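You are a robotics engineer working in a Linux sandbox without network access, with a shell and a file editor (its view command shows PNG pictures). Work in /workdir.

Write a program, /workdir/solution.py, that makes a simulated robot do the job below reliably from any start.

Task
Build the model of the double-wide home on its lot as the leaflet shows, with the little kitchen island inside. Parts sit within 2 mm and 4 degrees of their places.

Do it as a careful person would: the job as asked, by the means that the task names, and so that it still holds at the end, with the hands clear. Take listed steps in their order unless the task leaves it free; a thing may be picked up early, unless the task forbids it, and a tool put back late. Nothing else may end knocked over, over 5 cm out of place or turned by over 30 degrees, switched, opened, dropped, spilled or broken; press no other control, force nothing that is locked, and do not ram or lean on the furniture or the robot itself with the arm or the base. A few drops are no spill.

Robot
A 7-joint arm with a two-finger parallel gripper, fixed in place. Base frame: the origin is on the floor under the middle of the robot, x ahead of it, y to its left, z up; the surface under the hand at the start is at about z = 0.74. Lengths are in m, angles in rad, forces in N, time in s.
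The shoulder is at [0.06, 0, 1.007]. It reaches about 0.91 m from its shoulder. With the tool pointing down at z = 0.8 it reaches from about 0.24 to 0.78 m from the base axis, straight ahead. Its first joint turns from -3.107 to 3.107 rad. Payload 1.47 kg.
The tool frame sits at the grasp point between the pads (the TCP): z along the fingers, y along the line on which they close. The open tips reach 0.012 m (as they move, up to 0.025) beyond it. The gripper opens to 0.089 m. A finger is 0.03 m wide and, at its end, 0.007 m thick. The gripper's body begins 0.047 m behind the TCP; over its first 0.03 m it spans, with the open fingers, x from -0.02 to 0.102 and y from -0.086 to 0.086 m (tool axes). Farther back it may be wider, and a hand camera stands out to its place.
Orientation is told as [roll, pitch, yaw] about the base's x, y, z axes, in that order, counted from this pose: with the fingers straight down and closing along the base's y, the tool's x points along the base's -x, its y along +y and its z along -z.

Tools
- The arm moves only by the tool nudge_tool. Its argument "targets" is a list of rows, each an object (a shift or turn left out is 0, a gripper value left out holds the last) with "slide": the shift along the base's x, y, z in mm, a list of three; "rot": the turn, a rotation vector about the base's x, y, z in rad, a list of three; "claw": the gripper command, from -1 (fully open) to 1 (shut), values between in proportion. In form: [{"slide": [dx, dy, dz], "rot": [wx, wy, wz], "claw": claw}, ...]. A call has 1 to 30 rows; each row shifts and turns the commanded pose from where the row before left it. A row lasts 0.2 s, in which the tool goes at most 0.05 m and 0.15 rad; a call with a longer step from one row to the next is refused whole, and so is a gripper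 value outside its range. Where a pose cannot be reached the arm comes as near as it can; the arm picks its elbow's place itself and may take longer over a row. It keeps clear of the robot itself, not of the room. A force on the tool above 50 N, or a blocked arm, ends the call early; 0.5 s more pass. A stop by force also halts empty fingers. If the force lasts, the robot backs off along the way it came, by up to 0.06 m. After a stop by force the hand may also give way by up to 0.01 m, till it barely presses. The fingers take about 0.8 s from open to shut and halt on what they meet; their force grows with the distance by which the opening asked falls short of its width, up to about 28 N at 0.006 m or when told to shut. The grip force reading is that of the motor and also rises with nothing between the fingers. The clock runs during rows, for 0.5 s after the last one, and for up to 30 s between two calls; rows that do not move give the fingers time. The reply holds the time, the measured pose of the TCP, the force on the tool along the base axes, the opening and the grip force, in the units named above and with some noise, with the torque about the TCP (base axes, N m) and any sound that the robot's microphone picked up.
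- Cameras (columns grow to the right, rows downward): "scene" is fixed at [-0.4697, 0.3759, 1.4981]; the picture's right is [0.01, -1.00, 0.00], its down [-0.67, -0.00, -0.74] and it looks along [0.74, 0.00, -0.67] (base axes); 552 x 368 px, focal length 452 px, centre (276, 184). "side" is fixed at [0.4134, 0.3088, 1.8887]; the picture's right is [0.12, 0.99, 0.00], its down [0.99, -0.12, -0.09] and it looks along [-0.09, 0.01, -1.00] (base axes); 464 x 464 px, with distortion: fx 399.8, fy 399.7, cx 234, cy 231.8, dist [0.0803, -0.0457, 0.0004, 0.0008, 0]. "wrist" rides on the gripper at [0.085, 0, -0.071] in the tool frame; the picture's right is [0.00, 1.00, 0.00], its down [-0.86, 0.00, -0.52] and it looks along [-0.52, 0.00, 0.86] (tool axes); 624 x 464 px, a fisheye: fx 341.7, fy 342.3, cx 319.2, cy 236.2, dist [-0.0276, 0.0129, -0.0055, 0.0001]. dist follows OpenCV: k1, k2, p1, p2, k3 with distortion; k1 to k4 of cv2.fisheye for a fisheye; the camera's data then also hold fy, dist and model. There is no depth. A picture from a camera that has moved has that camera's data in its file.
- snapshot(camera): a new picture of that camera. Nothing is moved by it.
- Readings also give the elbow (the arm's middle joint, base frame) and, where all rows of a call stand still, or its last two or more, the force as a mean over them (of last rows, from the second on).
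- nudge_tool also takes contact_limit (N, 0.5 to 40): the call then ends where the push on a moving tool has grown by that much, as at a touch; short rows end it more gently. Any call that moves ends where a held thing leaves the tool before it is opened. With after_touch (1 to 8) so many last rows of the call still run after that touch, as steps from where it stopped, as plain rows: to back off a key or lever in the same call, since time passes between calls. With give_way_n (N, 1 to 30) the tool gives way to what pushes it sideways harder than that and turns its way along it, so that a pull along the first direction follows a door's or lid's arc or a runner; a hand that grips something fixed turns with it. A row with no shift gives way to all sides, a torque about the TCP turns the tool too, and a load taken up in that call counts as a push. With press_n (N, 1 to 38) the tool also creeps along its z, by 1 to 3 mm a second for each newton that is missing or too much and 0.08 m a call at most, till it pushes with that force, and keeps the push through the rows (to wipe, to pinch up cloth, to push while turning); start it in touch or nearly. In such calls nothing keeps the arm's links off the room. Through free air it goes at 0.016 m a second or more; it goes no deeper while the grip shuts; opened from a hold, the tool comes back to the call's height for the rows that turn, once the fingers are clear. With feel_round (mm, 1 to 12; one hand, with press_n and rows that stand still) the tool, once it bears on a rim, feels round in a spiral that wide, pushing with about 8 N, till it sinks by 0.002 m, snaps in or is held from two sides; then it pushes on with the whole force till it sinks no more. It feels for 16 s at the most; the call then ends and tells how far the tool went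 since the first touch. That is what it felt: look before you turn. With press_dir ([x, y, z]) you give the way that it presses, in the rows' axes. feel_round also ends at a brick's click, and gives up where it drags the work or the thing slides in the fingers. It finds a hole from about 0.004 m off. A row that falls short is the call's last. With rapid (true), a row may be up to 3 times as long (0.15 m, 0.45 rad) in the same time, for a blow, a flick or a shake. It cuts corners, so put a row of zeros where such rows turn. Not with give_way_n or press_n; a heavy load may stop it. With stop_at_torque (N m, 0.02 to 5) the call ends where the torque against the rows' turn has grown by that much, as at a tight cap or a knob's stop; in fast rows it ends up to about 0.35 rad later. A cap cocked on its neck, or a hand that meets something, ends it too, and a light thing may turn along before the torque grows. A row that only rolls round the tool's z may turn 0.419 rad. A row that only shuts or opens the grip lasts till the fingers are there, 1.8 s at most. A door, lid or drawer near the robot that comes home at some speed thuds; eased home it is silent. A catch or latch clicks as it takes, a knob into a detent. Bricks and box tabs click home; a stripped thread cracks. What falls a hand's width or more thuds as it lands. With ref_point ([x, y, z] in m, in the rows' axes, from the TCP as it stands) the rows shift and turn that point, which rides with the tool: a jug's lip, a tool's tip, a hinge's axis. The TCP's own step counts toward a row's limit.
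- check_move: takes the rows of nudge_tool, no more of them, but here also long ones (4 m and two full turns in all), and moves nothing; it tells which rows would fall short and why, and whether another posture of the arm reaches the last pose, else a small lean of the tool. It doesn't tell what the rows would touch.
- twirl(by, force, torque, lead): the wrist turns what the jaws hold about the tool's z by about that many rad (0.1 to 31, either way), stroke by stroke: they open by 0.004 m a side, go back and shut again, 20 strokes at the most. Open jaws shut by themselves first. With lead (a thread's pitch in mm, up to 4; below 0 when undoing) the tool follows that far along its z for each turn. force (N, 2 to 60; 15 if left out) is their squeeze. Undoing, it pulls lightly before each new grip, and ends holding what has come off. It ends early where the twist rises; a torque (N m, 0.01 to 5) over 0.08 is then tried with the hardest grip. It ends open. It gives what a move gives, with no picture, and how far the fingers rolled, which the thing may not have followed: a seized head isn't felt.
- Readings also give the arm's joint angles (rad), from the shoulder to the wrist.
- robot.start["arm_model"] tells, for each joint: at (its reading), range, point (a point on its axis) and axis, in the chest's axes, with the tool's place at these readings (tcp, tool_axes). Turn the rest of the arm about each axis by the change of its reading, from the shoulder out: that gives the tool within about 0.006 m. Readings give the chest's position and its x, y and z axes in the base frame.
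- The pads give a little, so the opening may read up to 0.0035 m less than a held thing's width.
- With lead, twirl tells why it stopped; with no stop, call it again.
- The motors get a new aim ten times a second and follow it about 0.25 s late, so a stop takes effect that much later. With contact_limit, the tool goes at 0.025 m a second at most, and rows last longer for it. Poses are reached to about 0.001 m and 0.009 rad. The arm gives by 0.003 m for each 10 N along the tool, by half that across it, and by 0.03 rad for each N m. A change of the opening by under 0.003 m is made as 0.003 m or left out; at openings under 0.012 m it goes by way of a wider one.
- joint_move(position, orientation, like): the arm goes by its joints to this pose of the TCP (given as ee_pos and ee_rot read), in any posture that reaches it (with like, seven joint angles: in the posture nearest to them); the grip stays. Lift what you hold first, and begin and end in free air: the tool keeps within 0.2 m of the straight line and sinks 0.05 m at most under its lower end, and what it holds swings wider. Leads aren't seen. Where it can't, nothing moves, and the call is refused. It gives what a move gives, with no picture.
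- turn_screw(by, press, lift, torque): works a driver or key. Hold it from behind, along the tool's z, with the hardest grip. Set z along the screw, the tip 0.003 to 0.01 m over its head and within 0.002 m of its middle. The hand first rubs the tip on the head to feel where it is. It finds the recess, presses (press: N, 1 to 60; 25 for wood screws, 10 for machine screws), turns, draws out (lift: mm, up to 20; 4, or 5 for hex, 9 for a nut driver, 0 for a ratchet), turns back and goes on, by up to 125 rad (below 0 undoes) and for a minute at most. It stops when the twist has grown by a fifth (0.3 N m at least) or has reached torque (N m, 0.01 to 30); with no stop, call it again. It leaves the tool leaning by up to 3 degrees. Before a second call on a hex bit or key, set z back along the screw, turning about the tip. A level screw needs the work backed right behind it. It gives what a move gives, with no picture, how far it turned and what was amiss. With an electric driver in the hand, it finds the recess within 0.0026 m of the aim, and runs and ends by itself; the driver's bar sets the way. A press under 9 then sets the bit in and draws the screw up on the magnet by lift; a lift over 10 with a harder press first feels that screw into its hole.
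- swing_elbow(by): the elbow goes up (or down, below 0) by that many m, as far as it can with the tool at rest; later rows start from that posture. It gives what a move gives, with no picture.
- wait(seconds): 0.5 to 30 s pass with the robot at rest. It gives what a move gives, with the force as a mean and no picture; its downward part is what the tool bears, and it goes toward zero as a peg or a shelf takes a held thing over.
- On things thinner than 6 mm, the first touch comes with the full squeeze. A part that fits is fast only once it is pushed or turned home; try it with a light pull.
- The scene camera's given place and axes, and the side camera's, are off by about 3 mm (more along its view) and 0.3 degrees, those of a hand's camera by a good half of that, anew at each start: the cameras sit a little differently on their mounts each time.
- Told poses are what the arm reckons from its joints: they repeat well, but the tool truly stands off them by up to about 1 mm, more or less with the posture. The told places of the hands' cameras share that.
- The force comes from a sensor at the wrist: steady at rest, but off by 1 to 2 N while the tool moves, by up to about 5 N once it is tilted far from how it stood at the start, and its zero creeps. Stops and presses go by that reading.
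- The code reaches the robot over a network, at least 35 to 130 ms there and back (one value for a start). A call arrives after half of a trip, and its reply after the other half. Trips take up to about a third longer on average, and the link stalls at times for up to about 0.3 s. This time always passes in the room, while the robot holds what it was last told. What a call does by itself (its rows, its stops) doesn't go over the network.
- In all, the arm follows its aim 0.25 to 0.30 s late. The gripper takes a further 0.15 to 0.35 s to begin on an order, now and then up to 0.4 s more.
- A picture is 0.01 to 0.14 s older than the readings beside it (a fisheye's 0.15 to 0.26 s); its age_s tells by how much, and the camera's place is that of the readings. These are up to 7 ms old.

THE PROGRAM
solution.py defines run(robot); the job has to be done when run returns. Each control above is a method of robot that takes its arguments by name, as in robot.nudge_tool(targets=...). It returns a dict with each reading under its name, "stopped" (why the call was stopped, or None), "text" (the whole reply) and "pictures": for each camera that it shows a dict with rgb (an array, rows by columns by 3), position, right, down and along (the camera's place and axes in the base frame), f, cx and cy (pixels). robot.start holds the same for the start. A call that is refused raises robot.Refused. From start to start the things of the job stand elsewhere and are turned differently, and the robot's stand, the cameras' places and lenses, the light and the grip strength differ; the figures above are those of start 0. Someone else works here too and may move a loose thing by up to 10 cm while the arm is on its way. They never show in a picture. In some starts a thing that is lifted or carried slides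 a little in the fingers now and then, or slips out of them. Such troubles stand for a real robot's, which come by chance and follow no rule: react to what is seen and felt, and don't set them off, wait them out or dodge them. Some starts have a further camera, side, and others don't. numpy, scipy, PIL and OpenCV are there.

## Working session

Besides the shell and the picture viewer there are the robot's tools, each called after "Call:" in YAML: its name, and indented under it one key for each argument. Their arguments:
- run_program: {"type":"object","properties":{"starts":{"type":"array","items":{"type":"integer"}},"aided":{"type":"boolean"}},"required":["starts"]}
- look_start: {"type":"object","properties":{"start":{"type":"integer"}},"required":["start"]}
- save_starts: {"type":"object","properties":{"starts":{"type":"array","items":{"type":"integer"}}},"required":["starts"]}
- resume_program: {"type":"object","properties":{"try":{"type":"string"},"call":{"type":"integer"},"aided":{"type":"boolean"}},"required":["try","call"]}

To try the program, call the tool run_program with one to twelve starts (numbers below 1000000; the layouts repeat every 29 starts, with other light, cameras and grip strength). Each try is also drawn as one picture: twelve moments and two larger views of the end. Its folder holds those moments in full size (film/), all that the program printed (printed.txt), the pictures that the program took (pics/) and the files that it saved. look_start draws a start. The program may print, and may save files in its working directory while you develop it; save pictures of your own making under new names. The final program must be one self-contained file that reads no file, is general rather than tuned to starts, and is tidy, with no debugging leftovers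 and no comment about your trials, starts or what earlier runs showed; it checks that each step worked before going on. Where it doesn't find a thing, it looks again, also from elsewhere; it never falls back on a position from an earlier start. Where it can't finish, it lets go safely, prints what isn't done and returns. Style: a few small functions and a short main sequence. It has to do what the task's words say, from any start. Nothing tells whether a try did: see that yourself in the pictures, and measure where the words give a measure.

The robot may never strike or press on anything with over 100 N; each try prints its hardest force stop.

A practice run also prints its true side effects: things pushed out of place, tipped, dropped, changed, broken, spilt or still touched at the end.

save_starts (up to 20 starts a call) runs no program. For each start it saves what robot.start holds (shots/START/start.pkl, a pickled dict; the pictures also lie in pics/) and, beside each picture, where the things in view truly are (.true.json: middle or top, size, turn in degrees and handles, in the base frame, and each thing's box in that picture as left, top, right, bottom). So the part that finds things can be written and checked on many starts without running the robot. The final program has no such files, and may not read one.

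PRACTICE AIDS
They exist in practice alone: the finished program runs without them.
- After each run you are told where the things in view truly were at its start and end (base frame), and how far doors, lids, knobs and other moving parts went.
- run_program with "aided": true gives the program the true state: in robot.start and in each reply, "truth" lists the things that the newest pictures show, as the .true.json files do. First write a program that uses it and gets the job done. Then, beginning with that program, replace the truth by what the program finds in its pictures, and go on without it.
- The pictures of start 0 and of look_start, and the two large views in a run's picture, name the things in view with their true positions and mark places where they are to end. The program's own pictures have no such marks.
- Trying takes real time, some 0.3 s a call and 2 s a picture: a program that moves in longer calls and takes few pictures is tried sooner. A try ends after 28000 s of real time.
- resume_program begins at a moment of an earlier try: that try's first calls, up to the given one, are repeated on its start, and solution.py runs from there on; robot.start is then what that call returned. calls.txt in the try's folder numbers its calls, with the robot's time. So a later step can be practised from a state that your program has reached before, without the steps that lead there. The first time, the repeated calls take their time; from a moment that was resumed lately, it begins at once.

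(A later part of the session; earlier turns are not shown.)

View /workdir/view/a.png

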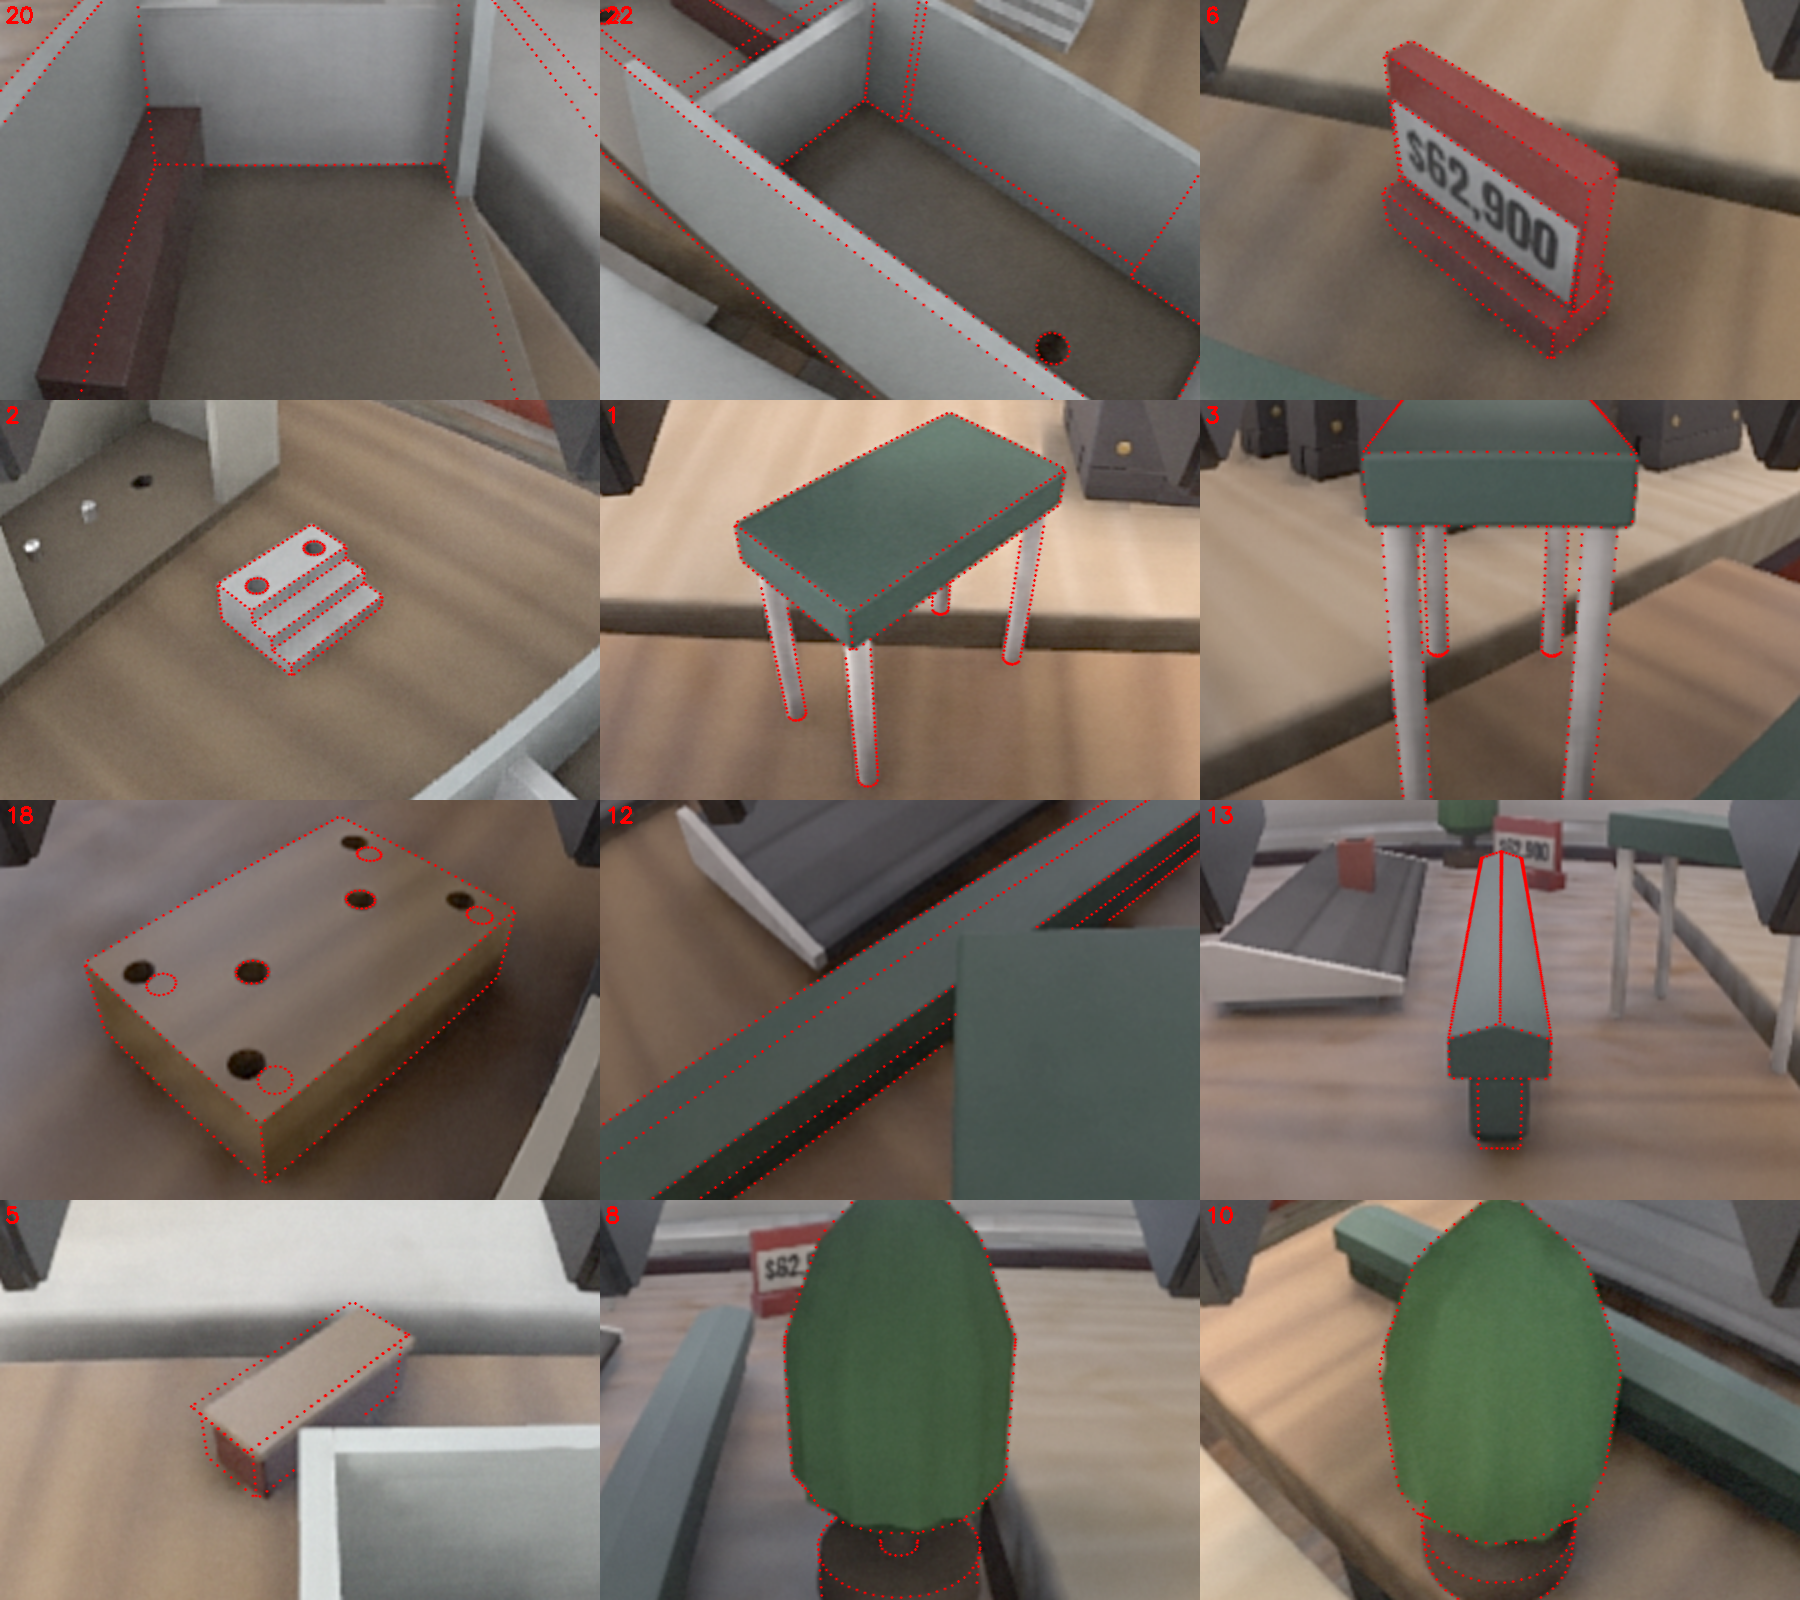

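```bash
cd /workdir; ls; ls dev runs; wc -l dev/*.py; cat dev/vis.py
```

```text
dev
pics
runs
shots
solution.py
start0
view
dev:
__pycache__
arm.py
arm2.py
cam.py
f1.py
fitdim.py
he11.npy
kin.py
leaf.py
models.py
ov.py
q.py
rect.py
show.py
tr.py
vis.py

runs:
003_start9
004_start9
005_start11
006_start11
007_start14
007_start21
007_start24
   35 dev/arm.py
   65 dev/arm2.py
   35 dev/cam.py
   13 dev/f1.py
   56 dev/fitdim.py
   43 dev/kin.py
   11 dev/leaf.py
   47 dev/models.py
   18 dev/ov.py
    9 dev/q.py
   16 dev/rect.py
   19 dev/show.py
   21 dev/tr.py
   89 dev/vis.py
  477 total
import numpy as np, cv2, itertools
from scipy.spatial import ConvexHull
from scipy.spatial.transform import Rotation as Rot
def frame(p=(0,0,0),R=np.eye(3)):
    T=np.eye(4); T[:3,:3]=R; T[:3,3]=p; return T
def twist(v): return frame(v[:3],Rot.from_rotvec(v[3:6]).as_matrix())
def flat(x,y,z=0,yaw=0): return twist([x,y,z,0,0,yaw])
def apply(T,P): return P@T[:3,:3].T+T[:3,3]
inv=np.linalg.inv
def unit(v): return v/(np.linalg.norm(v,axis=-1,keepdims=True)+1e-12)
def box(x0,x1,y0,y1,z0,z1): return np.array(list(itertools.product((x0,x1),(y0,y1),(z0,z1))),float)
def ring(x,y,z,r,n=20):
    a=np.arange(n)*2*np.pi/n; return np.stack([x+r*np.cos(a),y+r*np.sin(a),z+0*a],1)
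def lathe(x,y,*zr): return np.vstack([ring(x,y,z,r) for z,r in zr])
def bar(x0,x1,*yz): return np.array([(x,y,z) for x in(x0,x1) for y,z in yz],float)
def patch(x0,x1,y0,y1,z): return np.array([(x0,y0,z),(x1,y0,z),(x1,y1,z),(x0,y1,z)],float)
class Solid:
    def __init__(s,V):
        h=ConvexHull(V); s.V=V; s.planes=h.equations[np.unique(h.equations.round(4)+0.,axis=0,return_index=True)[1]]
        s.edges=[]
        for f,(tri,nb) in enumerate(zip(h.simplices,h.neighbors)):
            for k in range(3):
                a,b=h.equations[f,:3],h.equations[nb[k],:3]
                if nb[k]>f and a@b<.9995: s.edges.append((tri[k-1],tri[k-2],a,b))
    def depth(s,P): return -(P@s.planes[:,:3].T+s.planes[:,3]).max(-1)
    def hides(s,P,eye,slack=.15):
        d=eye-P; a=P@s.planes[:,:3].T+s.planes[:,3]+slack; b=d@s.planes[:,:3].T
        t=-a/np.where(np.abs(b)<1e-9,1e-9,b)
        return np.where(b<0,t,0).max(1).clip(0)<np.where(b>=0,t,1).min(1).clip(None,1)
class Shape:
    def __init__(s,solids,marks=(),step=2.):
        s.solids=[Solid(V) for V in solids]; s.V=np.vstack([*solids,*marks]); rows=[]; o=0
        for S in s.solids:
            rows+=[(o+i,o+j,a,b) for i,j,a,b in S.edges]; o+=len(S.V)
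        for M in marks:
            n=unit(np.cross(M[1]-M[0],M[2]-M[1])); rows+=[(o+i,o+(i+1)%len(M),n,n) for i in range(len(M))]; o+=len(M)
        out=[]
        for i,j,a,b in rows:
            n=max(1,round(np.linalg.norm(s.V[i]-s.V[j])/step)); out+=[(i,j,(k+.5)/n,*a,*b) for k in range(n)]
        out=np.array(out); s.i,s.j,s.t=out[:,0].astype(int),out[:,1].astype(int),out[:,2:3]; s.a,s.b=out[:,3:6],out[:,6:]
        P=s.points(s.V); c=(s.a*s.b).sum(1,keepdims=True); u,v=unit(s.a-c*s.b),unit(s.b-c*s.a)
        fill=[np.any([S.depth(P+.2*d)>0 for S in s.solids],0) for d in(u-v*0+-.5*s.b,v-.5*s.a,unit(s.a+s.b))]
        n=np.sum(fill,0); keep=(c[:,0]>.9999)|(n==0)|(n==2)
        s.concave=(n==2)[keep]
        for k in 'ijtab': setattr(s,k,getattr(s,k)[keep])
        s.P=s.points(s.V); s.D=unit(s.V[s.j]-s.V[s.i]); c=(s.a*s.b).sum(1); s.smooth=(c>.9)&(c<.9999)
    def points(s,V): return V[s.i]*(1-s.t)+V[s.j]*s.t
    def hides(s,P,eye,slack=.15): return np.any([S.hides(P,eye,slack) for S in s.solids],0)
    def seen(s,eye):
        d=unit(eye-s.P); a,b=(d*s.a).sum(1),(d*s.b).sum(1)
        ok=np.where(s.smooth,a*b<0,(np.maximum(a,b)>.05)|s.concave)
        ok[ok]=~s.hides(s.P[ok],eye); return ok
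def finger_tip(w): return 59.1+np.sqrt(55**2-(w/2-9)**2)+61-150
def hand(w):
    t=finger_tip(w); y=w/2; out=[]
    for s in(-1,1):
        out.append(bar(-16,16,(s*y,t),(s*(y+8),t),(s*y,t-42),(s*(y+20),t-42)))
        out.append(bar(-19,19,(s*(y+2),t-36),(s*(y+20),t-36),(s*(y+36),t-58),(s*(y+30),t-72),(s*10,-90),(s*10,-70)))
    out.append(box(-38,38,-52,52,-150,-62))
    return [Solid(V) for V in out]
class Pic:
    def __init__(s,c,read=None):
        s.c=c; s.T=frame(np.array(c['position'])*1000,np.stack([c['right'],c['down'],c['along']],1)); s.T[:3,:3]=Rot.from_matrix(s.T[:3,:3]).as_matrix()
        s.img=c['rgb'].astype(np.float32); s.w=read['opening']*1000 if read else 88.8; s.hand=hand(s.w)
    def project(s,P):
        c=s.c; x,y,z=P[...,0],P[...,1],P[...,2]; r=np.hypot(x,y)+1e-9; th=np.arctan2(r,z); k=c['dist']; t2=th*th
        g=th*(1+t2*(k[0]+t2*(k[1]+t2*(k[2]+t2*k[3]))))/r
        return np.stack([c['cx']+c['f']*x*g,c['cy']+c['fy']*y*g],-1)
    def sample(s,uv):
        uv=uv.astype(np.float32); f=uv.reshape(len(uv),-1,2)
        return cv2.remap(s.img,f,None,cv2.INTER_CUBIC,borderMode=cv2.BORDER_REPLICATE).reshape(*uv.shape[:-1],3)
MOUNT=frame([85,0,-70.3],np.array([[0,1,0],[-.8557,0,-.5175],[-.5175,0,.8557]]).T)
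def visible(pic,sh,C,others=()):
    "C: part -> camera"
    ok=sh.seen(inv(C)[:3,3]); Q=apply(C,sh.P); uv=pic.project(Q)
    ok&=(uv[:,0]>8)&(uv[:,0]<615)&(uv[:,1]>8)&(uv[:,1]<420)&(np.hypot(uv[:,0]-319,uv[:,1]-236)<345)
    for S in pic.hand: ok[ok]=~S.hides(apply(MOUNT,Q[ok]),MOUNT[:3,3],-2.5)
    for o,Co in others: ok[ok]=~o.hides(apply(inv(Co),Q[ok]),inv(Co)[:3,3],-.0)
    return np.flatnonzero(ok)
def match(pic,P,D,reach):
    uv=pic.project(P); t=unit(pic.project(P+.1*D)-uv); n=t[:,::-1]*[1,-1]
    o=np.arange(-reach-1.5,reach+1.6,.5)
    g=pic.sample(uv[:,None,None]+o[:,None,None]*n[:,None,None]+np.array([-1.5,0,1.5])[:,None]*t[:,None,None]).mean(2)
    m=np.linalg.norm(g[:,2:]-g[:,:-2],axis=2); o=o[1:-1]
    pk=(m[:,1:-1]>=m[:,:-2])&(m[:,1:-1]>m[:,2:])
    k=(pk*m[:,1:-1]*np.exp(-.5*(o[1:-1]/(.6*reach))**2)).argmax(1)+1; r=np.arange(len(k))
    a,b,c=m[r,k-1],m[r,k],m[r,k+1]
    off=o[k]+.25*(a-c)/np.minimum(a-2*b+c,-1e-6); b=b*pk[r,k-1]
    return uv+n*np.clip(off,-reach-1,reach+1)[:,None],n,b*b/(b*b+36)
```

```bash
cd /workdir; cat dev/models.py dev/fitdim.py dev/f1.py dev/kin.py dev/tr.py dev/cam.py
```

```text
from vis import *
def lot(h=10,sx=104,sy0=-19.5,sy1=98.5,px0=-2,px1=62,py=-60.5,wx0=14,wx1=46,dx0=112,dx1=142,dy=60,gx=70,gy0=11.5,gy1=67.5,gr=3,gh=30,gc=2,gt=1.5,ox=30,od=12,oy=-37,orr=2.2,oh=18,tx=30,td=9,ty=-65,tr=2,th=17,nx=-45,nd=13,ny=-86,nr=2,nh=17,ex=-104,ey=-66,er=3,eh=19,sc=1.5,st=1,zs=0.):
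    S=[box(-145,145,-107.5,107.5,0,h)]
    S+=[lathe(x,y,(h,gr),(gh-gc,gr),(gh,gt)) for x in(-gx,gx) for y in(gy0,gy1)]
    for x,y,r,z in [(ox-od,oy,orr,oh),(ox+od,oy,orr,oh),(tx-td,ty,tr,th),(tx+td,ty,tr,th),(nx-nd,ny,nr,nh),(nx+nd,ny,nr,nh),(ex,ey,er,eh)]:
        S.append(lathe(x,y,(h,r),(z-sc,r),(z,r-st)))
    z=h+zs
    M=[np.array([(x,y,z) for x,y in[(-sx,sy0),(px0,sy0),(px0,py),(wx0,py),(wx0,-107.5),(wx1,-107.5),(wx1,py),(px1,py),(px1,sy0),(sx,sy0),(sx,sy1),(-sx,sy1)]])[np.r_[8:12,0:8]],patch(dx0,dx1,-107.5,dy,z)]
    return S,M
def chassis(L=98,W=23,h=12,rw=19,e=94,m=6,a=62,b=78,hx=70,hr=3.3):
    S=[box(-L,L,s*rw,s*W,0,h) for s in(-1,1)]+[box(x0,x1,-rw,rw,0,h) for x0,x1 in[(-L,-e),(-b,-a),(-m,m),(a,b),(e,L)]]
    return S,[ring(x,0,h,hr) for x in(-hx,hx)]
def section(s,L,W,h,f,t,p,g0,g1,hx,hr,hy):
    S=[box(-L,L,-W,W,0,f),box(-L,L,-s*W,-s*(W-t),f,h),box(-L,g0,s*W,s*(W-t),f,h),box(g1,L,s*W,s*(W-t),f,h)]
    S+=[box(x0,x1,t-W,W-t,f,h) for x0,x1 in[(-L,t-L),(-p,p),(L-t,L)]]
    return S,[ring(x,hy,f,hr) for x in(-hx,hx)]
def cream(L=100,W=27.5,h=40,f=4,t=3,p=2,g0=-75,g1=-12,hx=70,hr=3.3,hy=0.,ix=-40,idx=10,iy=0.,ir=1.6,ih=9,ic=1,it=.8):
    S,M=section(1,L,W,h,f,t,p,g0,g1,hx,hr,hy)
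    return S+[lathe(x,iy,(f,ir),(ih-ic,ir),(ih,it)) for x in(ix-idx,ix+idx)],M
def grey(L=100,W=27.5,h=40,f=4,t=3,p=2,g0=-75,g1=-12,hx=70,hr=3.3,hy=0.,c0=-58,c1=-2.01,cy=14,ch=16):
    S,M=section(-1,L,W,h,f,t,p,g0,g1,hx,hr,hy)
    return S+[box(c0,c1,cy,W-t,f,ch)],M
def roof(L,gi,y0,y1,zb,gz0,gz1,ry0,ry1,rz0,rz1,rt,px,py0,py1,by1,bz):
    S=[bar(s*gi,s*L,(y0,zb),(y1,zb),(y1,gz1),(y0,gz0)) for s in(-1,1)]
    S+=[bar(-gi,gi,(ry0,rz0),(ry1,rz1),(ry1,rz1-rt),(ry0,rz0-rt)),box(-gi,gi,ry0+1,by1,zb,bz),box(-px,px,py0,py1,0,zb)]
    return S
def cooler(L=104,gi=102,y0=-29.5,y1=29.5,zb=4,gz0=7,gz1=24,ry0=-29.5,ry1=24,rz0=7,rz1=22,rt=3,px=96,py0=-20,py1=24,by1=29,bz=6.5,cx=9,cy0=-8,cy1=8,cz=31):
    return roof(L,gi,y0,y1,zb,gz0,gz1,ry0,ry1,rz0,rz1,rt,px,py0,py1,by1,bz)+[box(-cx,cx,cy0,cy1,12,cz)],[]
def chimney(L=104,gi=102,y0=-29.5,y1=29.5,zb=4,gz0=7,gz1=24,ry0=-29.5,ry1=24,rz0=7,rz1=22,rt=3,px=96,py0=-20,py1=24,by1=29,bz=6.5,cx=6,cy0=-6,cy1=6,cz=36,m=3):
    c=(cy0+cy1)/2
    return roof(L,gi,y0,y1,zb,gz0,gz1,ry0,ry1,rz0,rz1,rt,px,py0,py1,by1,bz)+[box(-cx,cx,cy0,cy1,12,cz)],[patch(-m,m,c-m,c+m,cz)]
def ridge(L=100.5,W=9,z0=15,z1=22,z2=25,kl=99,kw=6):
    return [bar(-L,L,(-W,z0),(W,z0),(W,z1),(0,z2),(-W,z1)),box(-kl,kl,-kw,kw,0,z0)],[]
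def island(L=18,W=6.5,h=13,z=11.5,l=17,w=5.5):
    return [box(-L,L,-W,W,z,h),box(-l,l,-w,w,0,z)],[]
def porch(L=29,W=20,h=16,ax=23,ay0=-15,ay1=7,ar=2.4,bx=12,by=0.,br=2.4):
    return [box(-L,L,-W,W,0,h)],[ring(x,y,h,ar) for x in(-ax,ax) for y in(ay0,ay1)]+[ring(x,by,h,br) for x in(-bx,bx)]
def stairway(L=15,W=12,h=12,y1=0.,y2=-6,h1=8,h2=4,hx=9,hy=6,hr=2.3):
    return [box(-L,L,y1,W,0,h),box(-L,L,y2,y1,0,h1),box(-L,L,-W,y2,0,h2)],[ring(x,hy,h,hr) for x in(-hx,hx)]
def canopy(L=28,W=15.5,h=56,z=47,ax=23,ay0=-11,ay1=11,r=2,c=1.,rt=1.3):
    return [box(-L,L,-W,W,z,h)]+[lathe(x,y,(0,rt),(c,r),(z,r)) for x in(-ax,ax) for y in(ay0,ay1)],[]
def tree(br=14,bh=8,tr=4,z0=20,r0=13,z1=28,r1=16,z2=50,r2=17,z3=68,r3=10,z4=76,r4=2):
    return [lathe(0,0,(0,br),(bh,br)),lathe(0,0,(bh,tr),(z0,tr)),lathe(0,0,(z0,r0),(z1,r1),(z2,r2),(z3,r3),(z4,r4))],[]
def sign(L=21,W=7,b=8,l=20,w=3,h=36,z0=10,z1=27,m=19.5):
    lab=np.array([(-m,-w,z0),(m,-w,z0),(m,-w,z1),(-m,-w,z1)])
    return [box(-L,L,-W,W,0,b),box(-l,l,-w,w,b,h)],[lab,lab*[-1,-1,1]]
NAMES={'model lot':lot,'model chassis':chassis,'cream model section':cream,'grey model section':grey,'cooler roof':cooler,'chimney roof':chimney,'ridge cap':ridge,'model island':island,'model porch':porch,'model stairway':stairway,'porch canopy':canopy,'model tree':tree,'yard sign':sign}
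import pickle,inspect,json,sys,os
from models import *
import cam as cm
from tr import truth
from scipy.optimize import least_squares
np.set_printoptions(suppress=True,linewidth=170,precision=2)
def data(run):
    s=int(run.split('start')[1]); os.chdir('/workdir'); th=truth(s); os.chdir('dev')
    if run=='005_start11':
        L=cm.load(run)[1:]; tags=['model lot']*17+['model chassis']*9+['cream model section']*9
        return [(t,Pic(c),th) for t,c in zip(tags,L)]
    L=pickle.load(open(f'../runs/{run}/log.pkl','rb'))
    return [([n for n in NAMES if l['tag'].startswith(n)][0],Pic(l['cam'],l['read']),l['truth']) for l in L]
def tpose(t): return flat(t['centre'][0]*1000,t['centre'][1]*1000,740,np.radians(t['yaw']))
def defaults(f): return {k:v.default for k,v in inspect.signature(f).parameters.items()}
def verts(f,p):
    S,M=f(**p); return np.vstack(S+M)
def fit(run,name,idx=None,fixed=(),he=None,over={},show=None,crop=None,zoom=2,n=3,its=(6,5,4,3,2.5,2,1.5,1.5)):
    D=data(run); V=[(i,p,th) for i,(t,p,th) in enumerate(D) if (t==name if idx is None else i in idx)]
    f=NAMES[name]; p0={**defaults(f),**over}; keys=[k for k in p0 if k not in fixed]
    T0=tpose([t for t in V[0][2] if t['name']==name][0]); nk=len(keys)
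    x=np.zeros(nk+12+6*len(V)); 
    if he is not None: x[nk+6:nk+12]=he
    x0=x.copy()
    sig=np.r_[[1.5]*nk,[2,2,.5,.002,.002,.02],([1.5]*3+[.003]*3) if he is None else ([.2]*3+[.0005]*3),([.3]*3+[.0007]*3)*len(V)]
    par=lambda x:{**p0,**{k:p0[k]+x[i] for i,k in enumerate(keys)}}
    Cs=lambda x:[inv(p.T@twist(x[nk+6:nk+12])@twist(x[nk+12+6*k:nk+18+6*k]))@T0@twist(x[nk:nk+6]) for k,(i,p,th) in enumerate(V)]
    sh=Shape(*f(**p0),step=1.5); oth={m:Shape(*g()) for m,g in NAMES.items() if m!='model lot'}
    for it,reach in enumerate(its):
        Vx=verts(f,par(x)); P=sh.points(Vx); ms=[]
        for (i,p,th),C in zip(V,Cs(x)):
            o=[(oth[t['name']],C@inv(T0)@tpose(t)) for t in th if t['name'] in oth and t['name']!=name]
            v=visible(p,sh,C,o); q,nn,w=match(p,apply(C,P[v]),sh.D[v]@C[:3,:3].T,reach) if len(v) else (np.zeros((0,2)),np.zeros((0,2)),np.zeros(0)); ms.append((v,q,nn,w))
        def res(x):
            P=sh.points(verts(f,par(x)))
            return np.concatenate([((p.project(apply(C,P[v]))-q)*nn).sum(1) for (i,p,th),C,(v,q,nn,w) in zip(V,Cs(x),ms)])
        w=np.concatenate([m[3] for m in ms]); r=res(x); J=np.stack([(res(x+np.eye(len(x))[k]*sig[k]*.01)-r)/.01 for k in range(len(x))],1)
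        s=sig.copy(); pr=np.ones(len(x)); 
        if it<2: pr[:nk]=400
        d=np.zeros(len(x))
        for _ in range(6):
            W=w/(1+((r+J@d)/(reach*.25))**2)*1.
            H=J.T@(J*W[:,None])+np.diag(pr); d=-np.linalg.solve(H,J.T@(W*r)+pr*(x-x0)/sig)
        x=x+d*sig
    sd=np.sqrt(np.diag(inv(H)))*sig; pp=par(x)
    print(name,run,'median res %.2f'%np.median(np.abs(r[w>.5])),'pose',x[nk:nk+3],np.degrees(x[nk+3:nk+6]),'he',x[nk+6:nk+9],x[nk+9:nk+12]*1000)
    print('  ',', '.join(f'{k}={pp[k]:.2f}'+('' if sd[i]<.15 else f'(±{sd[i]:.1f})') for i,k in enumerate(keys)))
    pv=x[nk+12:].reshape(-1,6); print('   per-view rms',pv[:,:3].std(0),pv[:,3:].std(0)*1000)
    ims=[];lab=[];P=sh.points(verts(f,pp))
    for (i,p,th),C,m in zip(V,Cs(x),ms):
        if show is not None and i not in show or len(m[0])<10: continue
        uv=p.project(apply(C,P[m[0]])); c=(uv.min(0)+uv.max(0))/2; cw,ch=crop or (300,200)
        im=cv2.resize(cv2.getRectSubPix(cm.bright(p.c['rgb'][...,::-1],.6),(cw,ch),tuple(map(float,c))),None,fx=zoom,fy=zoom,interpolation=cv2.INTER_CUBIC)
        for u in uv: cv2.circle(im,tuple(np.round((((u-c)+[cw/2,ch/2])*zoom-.5)*4).astype(int)),3,(0,0,255),-1,cv2.LINE_AA,2)
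        ims.append(cv2.rotate(im,cv2.ROTATE_180)); lab.append(i)
    return x[nk+6:nk+12],ims,lab,pp
from fitdim import *
he,ims,lab,pp=fit('005_start11','model chassis',fixed=['L','W','h'])
he,ims,lab,pp=fit('005_start11','cream model section',fixed=['L','W','h'],over=dict(f=5))
he,ims,lab,pp=fit('005_start11','model lot',he=he,fixed=['gx'],over=dict(h=12,dx1=142,gy0=12,gy1=68,oh=20,th=20,nh=20,eh=20,ex=-105))
he14,i1,l1,pp=fit('007_start14','grey model section',fixed=['L','W','h'],over=dict(f=5),show=[20,22],crop=(300,200))
_,i2,l2,pp=fit('007_start14','yard sign',he=he14,show=[6])
_,i3,l3,pp=fit('007_start14','model stairway',he=he14,show=[2])
he24,i4,l4,pp=fit('007_start24','porch canopy',idx=range(11),show=[1,3])
_,i5,l5,pp=fit('007_start24','model porch',he=he24,show=[18])
_,i6,l6,pp=fit('007_start24','ridge cap',he=he24,show=[13,12],crop=(300,200))
he21,i7,l7,pp=fit('007_start21','model island',show=[5])
_,i8,l8,pp=fit('007_start21','model tree',show=[8,10])
cm.sheet(i1+i2+i3+i4+i5+i6+i7+i8,3,'../view/a.png',l1+l2+l3+l4+l5+l6+l7+l8)
import numpy as np
from scipy.spatial.transform import Rotation as Rot
SHOULDER=np.array([.06,0,1.007])
LINKS=[(0,0,0),(-90,0,0),(90,0,.293),(90,.0525,0),(90,.0775,.3425),(90,0,0),(-90,.076,.247)]
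LO=np.array([-3.054,-2.024,-3.054,-.052,-3.054,-1.658,-3.054]);HI=np.array([3.054,2.059,3.054,3.159,3.054,3.106,3.054])
def rx(a):
    c,s=np.cos(a),np.sin(a); o=np.ones_like(c); z=0*o
    return np.stack([o,z,z,z,c,-s,z,s,c],-1).reshape(*np.shape(a),3,3)
def rz(a):
    c,s=np.cos(a),np.sin(a); o=np.ones_like(c); z=0*o
    return np.stack([c,-s,z,s,c,z,z,z,o],-1).reshape(*np.shape(a),3,3)
def fk(q):
    q=np.array(q,float); q[...,3]=np.pi-q[...,3]
    R=np.eye(3); p=SHOULDER; out=[]
    for i,(al,a,d) in enumerate(LINKS):
        p=p+R[...,0]*a; R=R@rx(np.radians(al))@rz(q[...,i]); p=p+R[...,2]*d; out.append((p,R))
    return out
def wrap(a): return (a+np.pi)%(2*np.pi)-np.pi
def ik(p,R,q7):
    q7=np.tile(q7,2); side=np.repeat([1,-1],len(q7)//2)
    R6=R@np.swapaxes(rx(-np.pi/2)@rz(q7),1,2)
    W=p-.247*R[:,2]-.076*R6[:,:,0]
    v=np.einsum('nji,nj->ni',R6,SHOULDER-W)
    a,b=np.hypot(.0525,.293),np.hypot(.0775,.3425)
    with np.errstate(invalid='ignore'):
        q4=np.arccos((a*a+b*b-(v*v).sum(1))/(2*a*b))-np.arctan2(.0525,.293)-np.arctan2(.0775,.3425)
        v5=(rz(-q4)@[-.0525,-.293,0]-[.0775,-.3425,0])@rx(np.pi/2)
        q6=np.arcsin(v5[:,2]/np.hypot(v[:,0],v[:,1])); q6=np.where(side>0,q6,np.pi-q6)-np.arctan2(v[:,1],v[:,0])
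    R56=rx(np.pi/2)@rz(q6); u=np.einsum('nij,nj->ni',R56,v)
    q5=np.arctan2(v5[:,1],v5[:,0])-np.arctan2(u[:,1],u[:,0])
    R3=R6@np.swapaxes(rx(np.pi/2)@rz(q4)@rx(np.pi/2)@rz(q5)@R56,1,2)
    q1=np.arctan2(R3[:,1,2],R3[:,0,2]); q2=np.arccos(np.clip(R3[:,2,2],-1,1)); q3=np.arctan2(R3[:,2,1],-R3[:,2,0])
    q=np.concatenate([np.stack([q1+k*np.pi,q2*(1-2*k),q3+k*np.pi,np.pi-q4,q5,q6,q7],1) for k in (0,1)])
    q=wrap(q)
    return q[((q>LO+.03)&(q<HI-.03)).all(1)]
if __name__=='__main__':
    import pickle,time
    R0=np.diag([-1.,1,-1])
    L=[l['read'] for l in pickle.load(open('../runs/006_start11/log.pkl','rb'))][:14]+[pickle.load(open(f'../shots/{s}/start.pkl','rb')) for s in range(6)]
    for r in L:
        q=r['joint angles']; p,R=fk(q)[-1]; Rm=Rot.from_euler('xyz',r['ee_rot']).as_matrix()@R0
        s=ik(np.array(r['ee_pos']),Rm,np.array([q[6]]))
        print(np.round((p-r['ee_pos'])*1000,1),Rot.from_matrix(Rm.T@R).as_rotvec().round(3),(fk(q)[3][0]-r['elbow']).round(4),len(s),np.abs(s-q).max(1).min().round(3) if len(s) else None)
import pickle,json,glob,cv2,numpy as np,collections
def truth(s):
    th={}
    for f in glob.glob(f'shots/{s}/pics/*.true.json'):
        for t in [q for q in json.load(open(f))['things'] if 'yaw' in q]: th[(t['name'],tuple(t['centre']))]=t
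    return list(th.values())
if __name__=='__main__':
  by=collections.defaultdict(list)
  for s in range(29):
    th=truth(s)
    lot=[t for t in th if t['name']=='model lot'][0]
    a=np.radians(lot['yaw']);
    if s==12: a-=np.pi
    R=np.array([[np.cos(a),np.sin(a)],[-np.sin(a),np.cos(a)]])
    for t in th:
        p=R@(np.array(t['centre'][:2])-lot['centre'][:2])
        by[t['name']].append((s,np.round(p*1000).astype(int).tolist(),int((t['yaw']-np.degrees(a)+180)%360-180),t['tilt'],t['size'],round(np.hypot(t['centre'][0]-.06,t['centre'][1]),2), {k:v for k,v in t.items() if k not in('name','centre','size','yaw','tilt','foot_top_z','box')}))
  for n,l in by.items():
    print(n,len(l),set(tuple(x[4]) for x in l),set(x[3] for x in l),l[0][6])
    print('   ',' '.join(f"{x[0]}:{x[1][0]},{x[1][1]},{x[2]}" for x in l))
    print('   reach',min(x[5] for x in l),max(x[5] for x in l))
import numpy as np, cv2
def project(c,P):
    P=np.asarray(P,float); d=P-c['position']
    x=d@c['right']; y=d@c['down']; z=d@c['along']
    m=c.get('model')
    if m=='fisheye':
        r=np.hypot(x,y)+1e-12; th=np.arctan2(r,z); k=c['dist']; t2=th*th
        s=th*(1+t2*(k[0]+t2*(k[1]+t2*(k[2]+t2*k[3]))))/r
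        return np.stack([c['cx']+c['f']*x*s,c['cy']+c['fy']*y*s],-1)
    x=x/z;y=y/z
    if m=='radial':
        k1,k2,p1,p2,k3=c['dist']; r2=x*x+y*y; g=1+r2*(k1+r2*(k2+r2*k3))
        x,y=x*g+2*p1*x*y+p2*(r2+2*x*x),y*g+p1*(r2+2*y*y)+2*p2*x*y
    return np.stack([c['cx']+c['f']*x,c['cy']+c.get('fy',c['f'])*y],-1)
def warp(c,o,u,v,W,H,res,interp=cv2.INTER_CUBIC):
    i,j=np.meshgrid((np.arange(W)-(W-1)/2)*res,(np.arange(H)-(H-1)/2)*res)
    P=np.asarray(o)+i[...,None]*np.asarray(u)+j[...,None]*np.asarray(v)
    q=project(c,P).astype(np.float32)
    return cv2.remap(c['rgb'],q[...,0],q[...,1],interp)[...,::-1].copy()
def bright(im,g=0.7):
    im=im.astype(np.float32); im/=np.percentile(im,99.5); return (np.clip(im,0,1)**g*255).astype(np.uint8)
import glob,json
def load(run,name='wrist'):
    out=[]
    for f in sorted(glob.glob(f'/workdir/runs/{run}/pics/*_{name}.json')):
        c={k:(np.array(v) if isinstance(v,list) else v) for k,v in json.load(open(f)).items()}
        c['rgb']=cv2.imread(f[:-5]+'.png')[...,::-1].copy(); c['file']=f; out.append(c)
    return out
def sheet(ims,n,path,lab=True):
    ims=[im.copy() for im in ims]
    if lab is True: lab=range(len(ims))
    if lab:
        for k,im in zip(lab,ims): cv2.putText(im,str(k),(5,22),0,.7,(0,0,255),2)
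    while len(ims)%n: ims.append(ims[0]*0)
    cv2.imwrite(path,np.vstack([np.hstack(ims[i:i+n]) for i in range(0,len(ims),n)]))
```

```bash
cd /workdir; cat dev/arm2.py solution.py; ls start0/pics runs/004_start9/pics | head -40; ls view
```

```text
import numpy as np, pickle
from kin import *
R0=np.diag([-1.,1,-1]); CAM=np.array([.085,0,-.0703]); AL=np.array([-.5175,0,.8557])
def pose(r): return np.array(r['ee_pos']), Rot.from_euler('xyz',r['ee_rot']).as_matrix()@R0
def Rt(yaw,pitch=0): return Rot.from_euler('yz',[pitch,yaw]).as_matrix()@R0
HAND=np.array([[0,s*.05,0,.018] for s in(-1,1)]+[[0,s*.065,-.05,.022] for s in(-1,1)]+[[0,s*.02,z,.042] for s in(-1,1) for z in(-.09,-.13)]+[[.08,y,-.075,.025] for y in(-.025,0,.025)]+[[0,0,-.18,.045],[0,0,-.24,.055]])
def spheres(q):
    F=fk(q); p,R=F[6]
    h=p[...,None,:]+np.einsum('...ij,nj->...ni',R,HAND[:,:3])
    e,w=F[3][0],F[5][0]
    a=np.stack([e+(w-e)*t for t in np.linspace(0,1,6)],-2)
    return np.concatenate([h,a],-2),np.r_[HAND[:,3],[.075]*6]
def clear(q,boxes):
    c,r=spheres(q); d=9
    for o,yaw,h in boxes:
        l=np.abs((c-o)@rz(yaw))-h
        d=np.minimum(d,(np.linalg.norm(np.maximum(l,0),axis=-1)-r).min(-1))
    return d
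class A:
    def __init__(s,robot):
        s.robot=robot; s.r=robot.start; s.log=[]; s.T={}; s.boxes=[(np.array([0,0,.5]),0.,np.array([2,2,.24]))]
        for t in robot.start['truth']:
            if 'yaw' in t:
                s.T.setdefault(t['name'],t); s.boxes.append((np.array(t['centre']),np.radians(t['yaw']),np.array(t['size'])/2))
            else:
                f=np.round(np.arctan2(t['centre'][1],t['centre'][0])/(np.pi/4))*np.pi/4
                s.boxes.append((np.array(t['centre'])+rz(f)@[.08,0,0],f,np.array([.1,2,1])))
    @property
    def q(s): return np.array(s.r['joint angles'])
    def solve(s,p,R,margin=.008):
        Q=ik(p,R,np.linspace(-3,3,241))
        if not len(Q): return None
        Q=Q[clear(Q,s.boxes)>margin]
        if not len(Q): return None
        cost=np.abs(Q[:,2])+.3*np.abs(Q[:,4])+.5*np.maximum(0,np.abs(Q[:,6])-2.6)
        return Q[cost.argmin()] if cost.min()<1.6 else None
    def jm(s,q):
        p,R=fk(q)[6]; t=s.r['time']
        s.r=s.robot.joint_move(position=p.tolist(),orientation=Rot.from_matrix(R@R0).as_euler('xyz').tolist(),like=q.tolist())
        p1,R1=pose(s.r)
        print('jm',q.round(2),'dq',np.abs(s.q-q).max().round(3),((p1-p)*1000).round(1),Rot.from_matrix(R1@R.T).as_rotvec().round(3),round(s.r['time']-t,1),s.r['stopped'])
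    def free(s,a,b): return clear(a+(b-a)*np.linspace(0,1,40)[:,None],s.boxes).min()>.005
    def goto(s,q):
        a=s.q
        def ups(q):
            p,R=fk(q)[6]; out=[q]
            for dz,back in((.06,.03),(.12,.08),(.2,.2)):
                n=np.r_[p[:2]-[.06,0],0]; r=np.linalg.norm(n)
                u=s.solve(p+[0,0,dz]-n/r*min(back,max(r-.3,0)),R)
                if u is not None and s.free(q,u): out.append(u)
            return out
        U,V=ups(a),ups(q)
        for _,i,j in sorted((i+j,i,j) for i in range(len(U)) for j in range(len(V))):
            if s.free(U[i],V[j]):
                try:
                    if i: s.jm(U[i])
                    s.jm(V[j])
                    if j: s.jm(q)
                except s.robot.Refused as e:
                    print('refused',e); return False
                return True
        return False
    def snap(s,tag='',camera='wrist'):
        r=s.robot.snapshot(camera=camera); s.log.append(dict(tag=tag,cam=r['pictures'][camera],read=s.r,truth=r.get('truth'))); return r
    def save(s): pickle.dump(s.log,open('log.pkl','wb'))
import sys; sys.path.insert(0,'/workdir/dev')
from arm2 import *
def run(robot):
    a=A(robot)
    x=a.T['model lot']['centre']
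    names={.349:['porch canopy','ridge cap','model porch'],.384:['model stairway','yard sign','grey model section'],.38:['model island','model tree']}[x[0]]
    for n in names:
        t=a.T[n]; y0=np.radians(t['yaw']); views=[]
        for k in range(8):
            for tilt in ((5,65) if k%2==0 else (45,)):
                now=[u for u in a.r.get('truth',[]) if u['name']==n]
                c=np.array(t['centre'])
                if 'ridge' in n and k%2==0 and k%4==0: c=c-.08*rz(y0+k*np.pi/4)[:,0]
                R=Rt(y0+k*np.pi/4,np.radians(31.2-tilt))
                for d in (.11,.125,.14,.16):
                    q=a.solve(c-R@AL*d-R@CAM,R)
                    if q is not None: views.append((q,f'{n} {k*45} {tilt} {d}')); break
        views.sort(key=lambda v:v[0][6]*(1 if a.q[6]<0 else -1))
        for q,tag in views:
            if a.goto(q): a.snap(tag); print(tag)
        a.save()
runs/004_start9/pics:
000_scene.json
000_scene.png
000_side.json
000_side.png
000_wrist.json
000_wrist.png
002_wrist.json
002_wrist.png
004_wrist.json
004_wrist.png
007_wrist.json
007_wrist.png
009_wrist.json
009_wrist.png
011_wrist.json
011_wrist.png
013_wrist.json
013_wrist.png
016_wrist.json
016_wrist.png
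018_wrist.json
018_wrist.png
020_wrist.json
020_wrist.png
022_wrist.json
022_wrist.png
025_wrist.json
025_wrist.png
027_wrist.json
027_wrist.png
029_wrist.json
029_wrist.png

start0/pics:
000_scene.json
000_scene.png
000_side.json
000_side.png
000_wrist.json
a.png
b.png
leaf0.png
leaf1.png
leaf10.png
leaf11.png
leaf12.png
leaf2.png
leaf3.png
leaf4.png
leaf5.png
leaf6.png
leaf7.png
leaf8.png
leaf9.png
ov_scene_0.png
ov_scene_12.png
ov_scene_18.png
ov_scene_24.png
ov_scene_6.png
ov_side_0.png
ov_side_12.png
ov_side_18.png
ov_side_24.png
ov_side_6.png
ov_wrist_0.png
ov_wrist_12.png
ov_wrist_18.png
ov_wrist_24.png
ov_wrist_6.png
```

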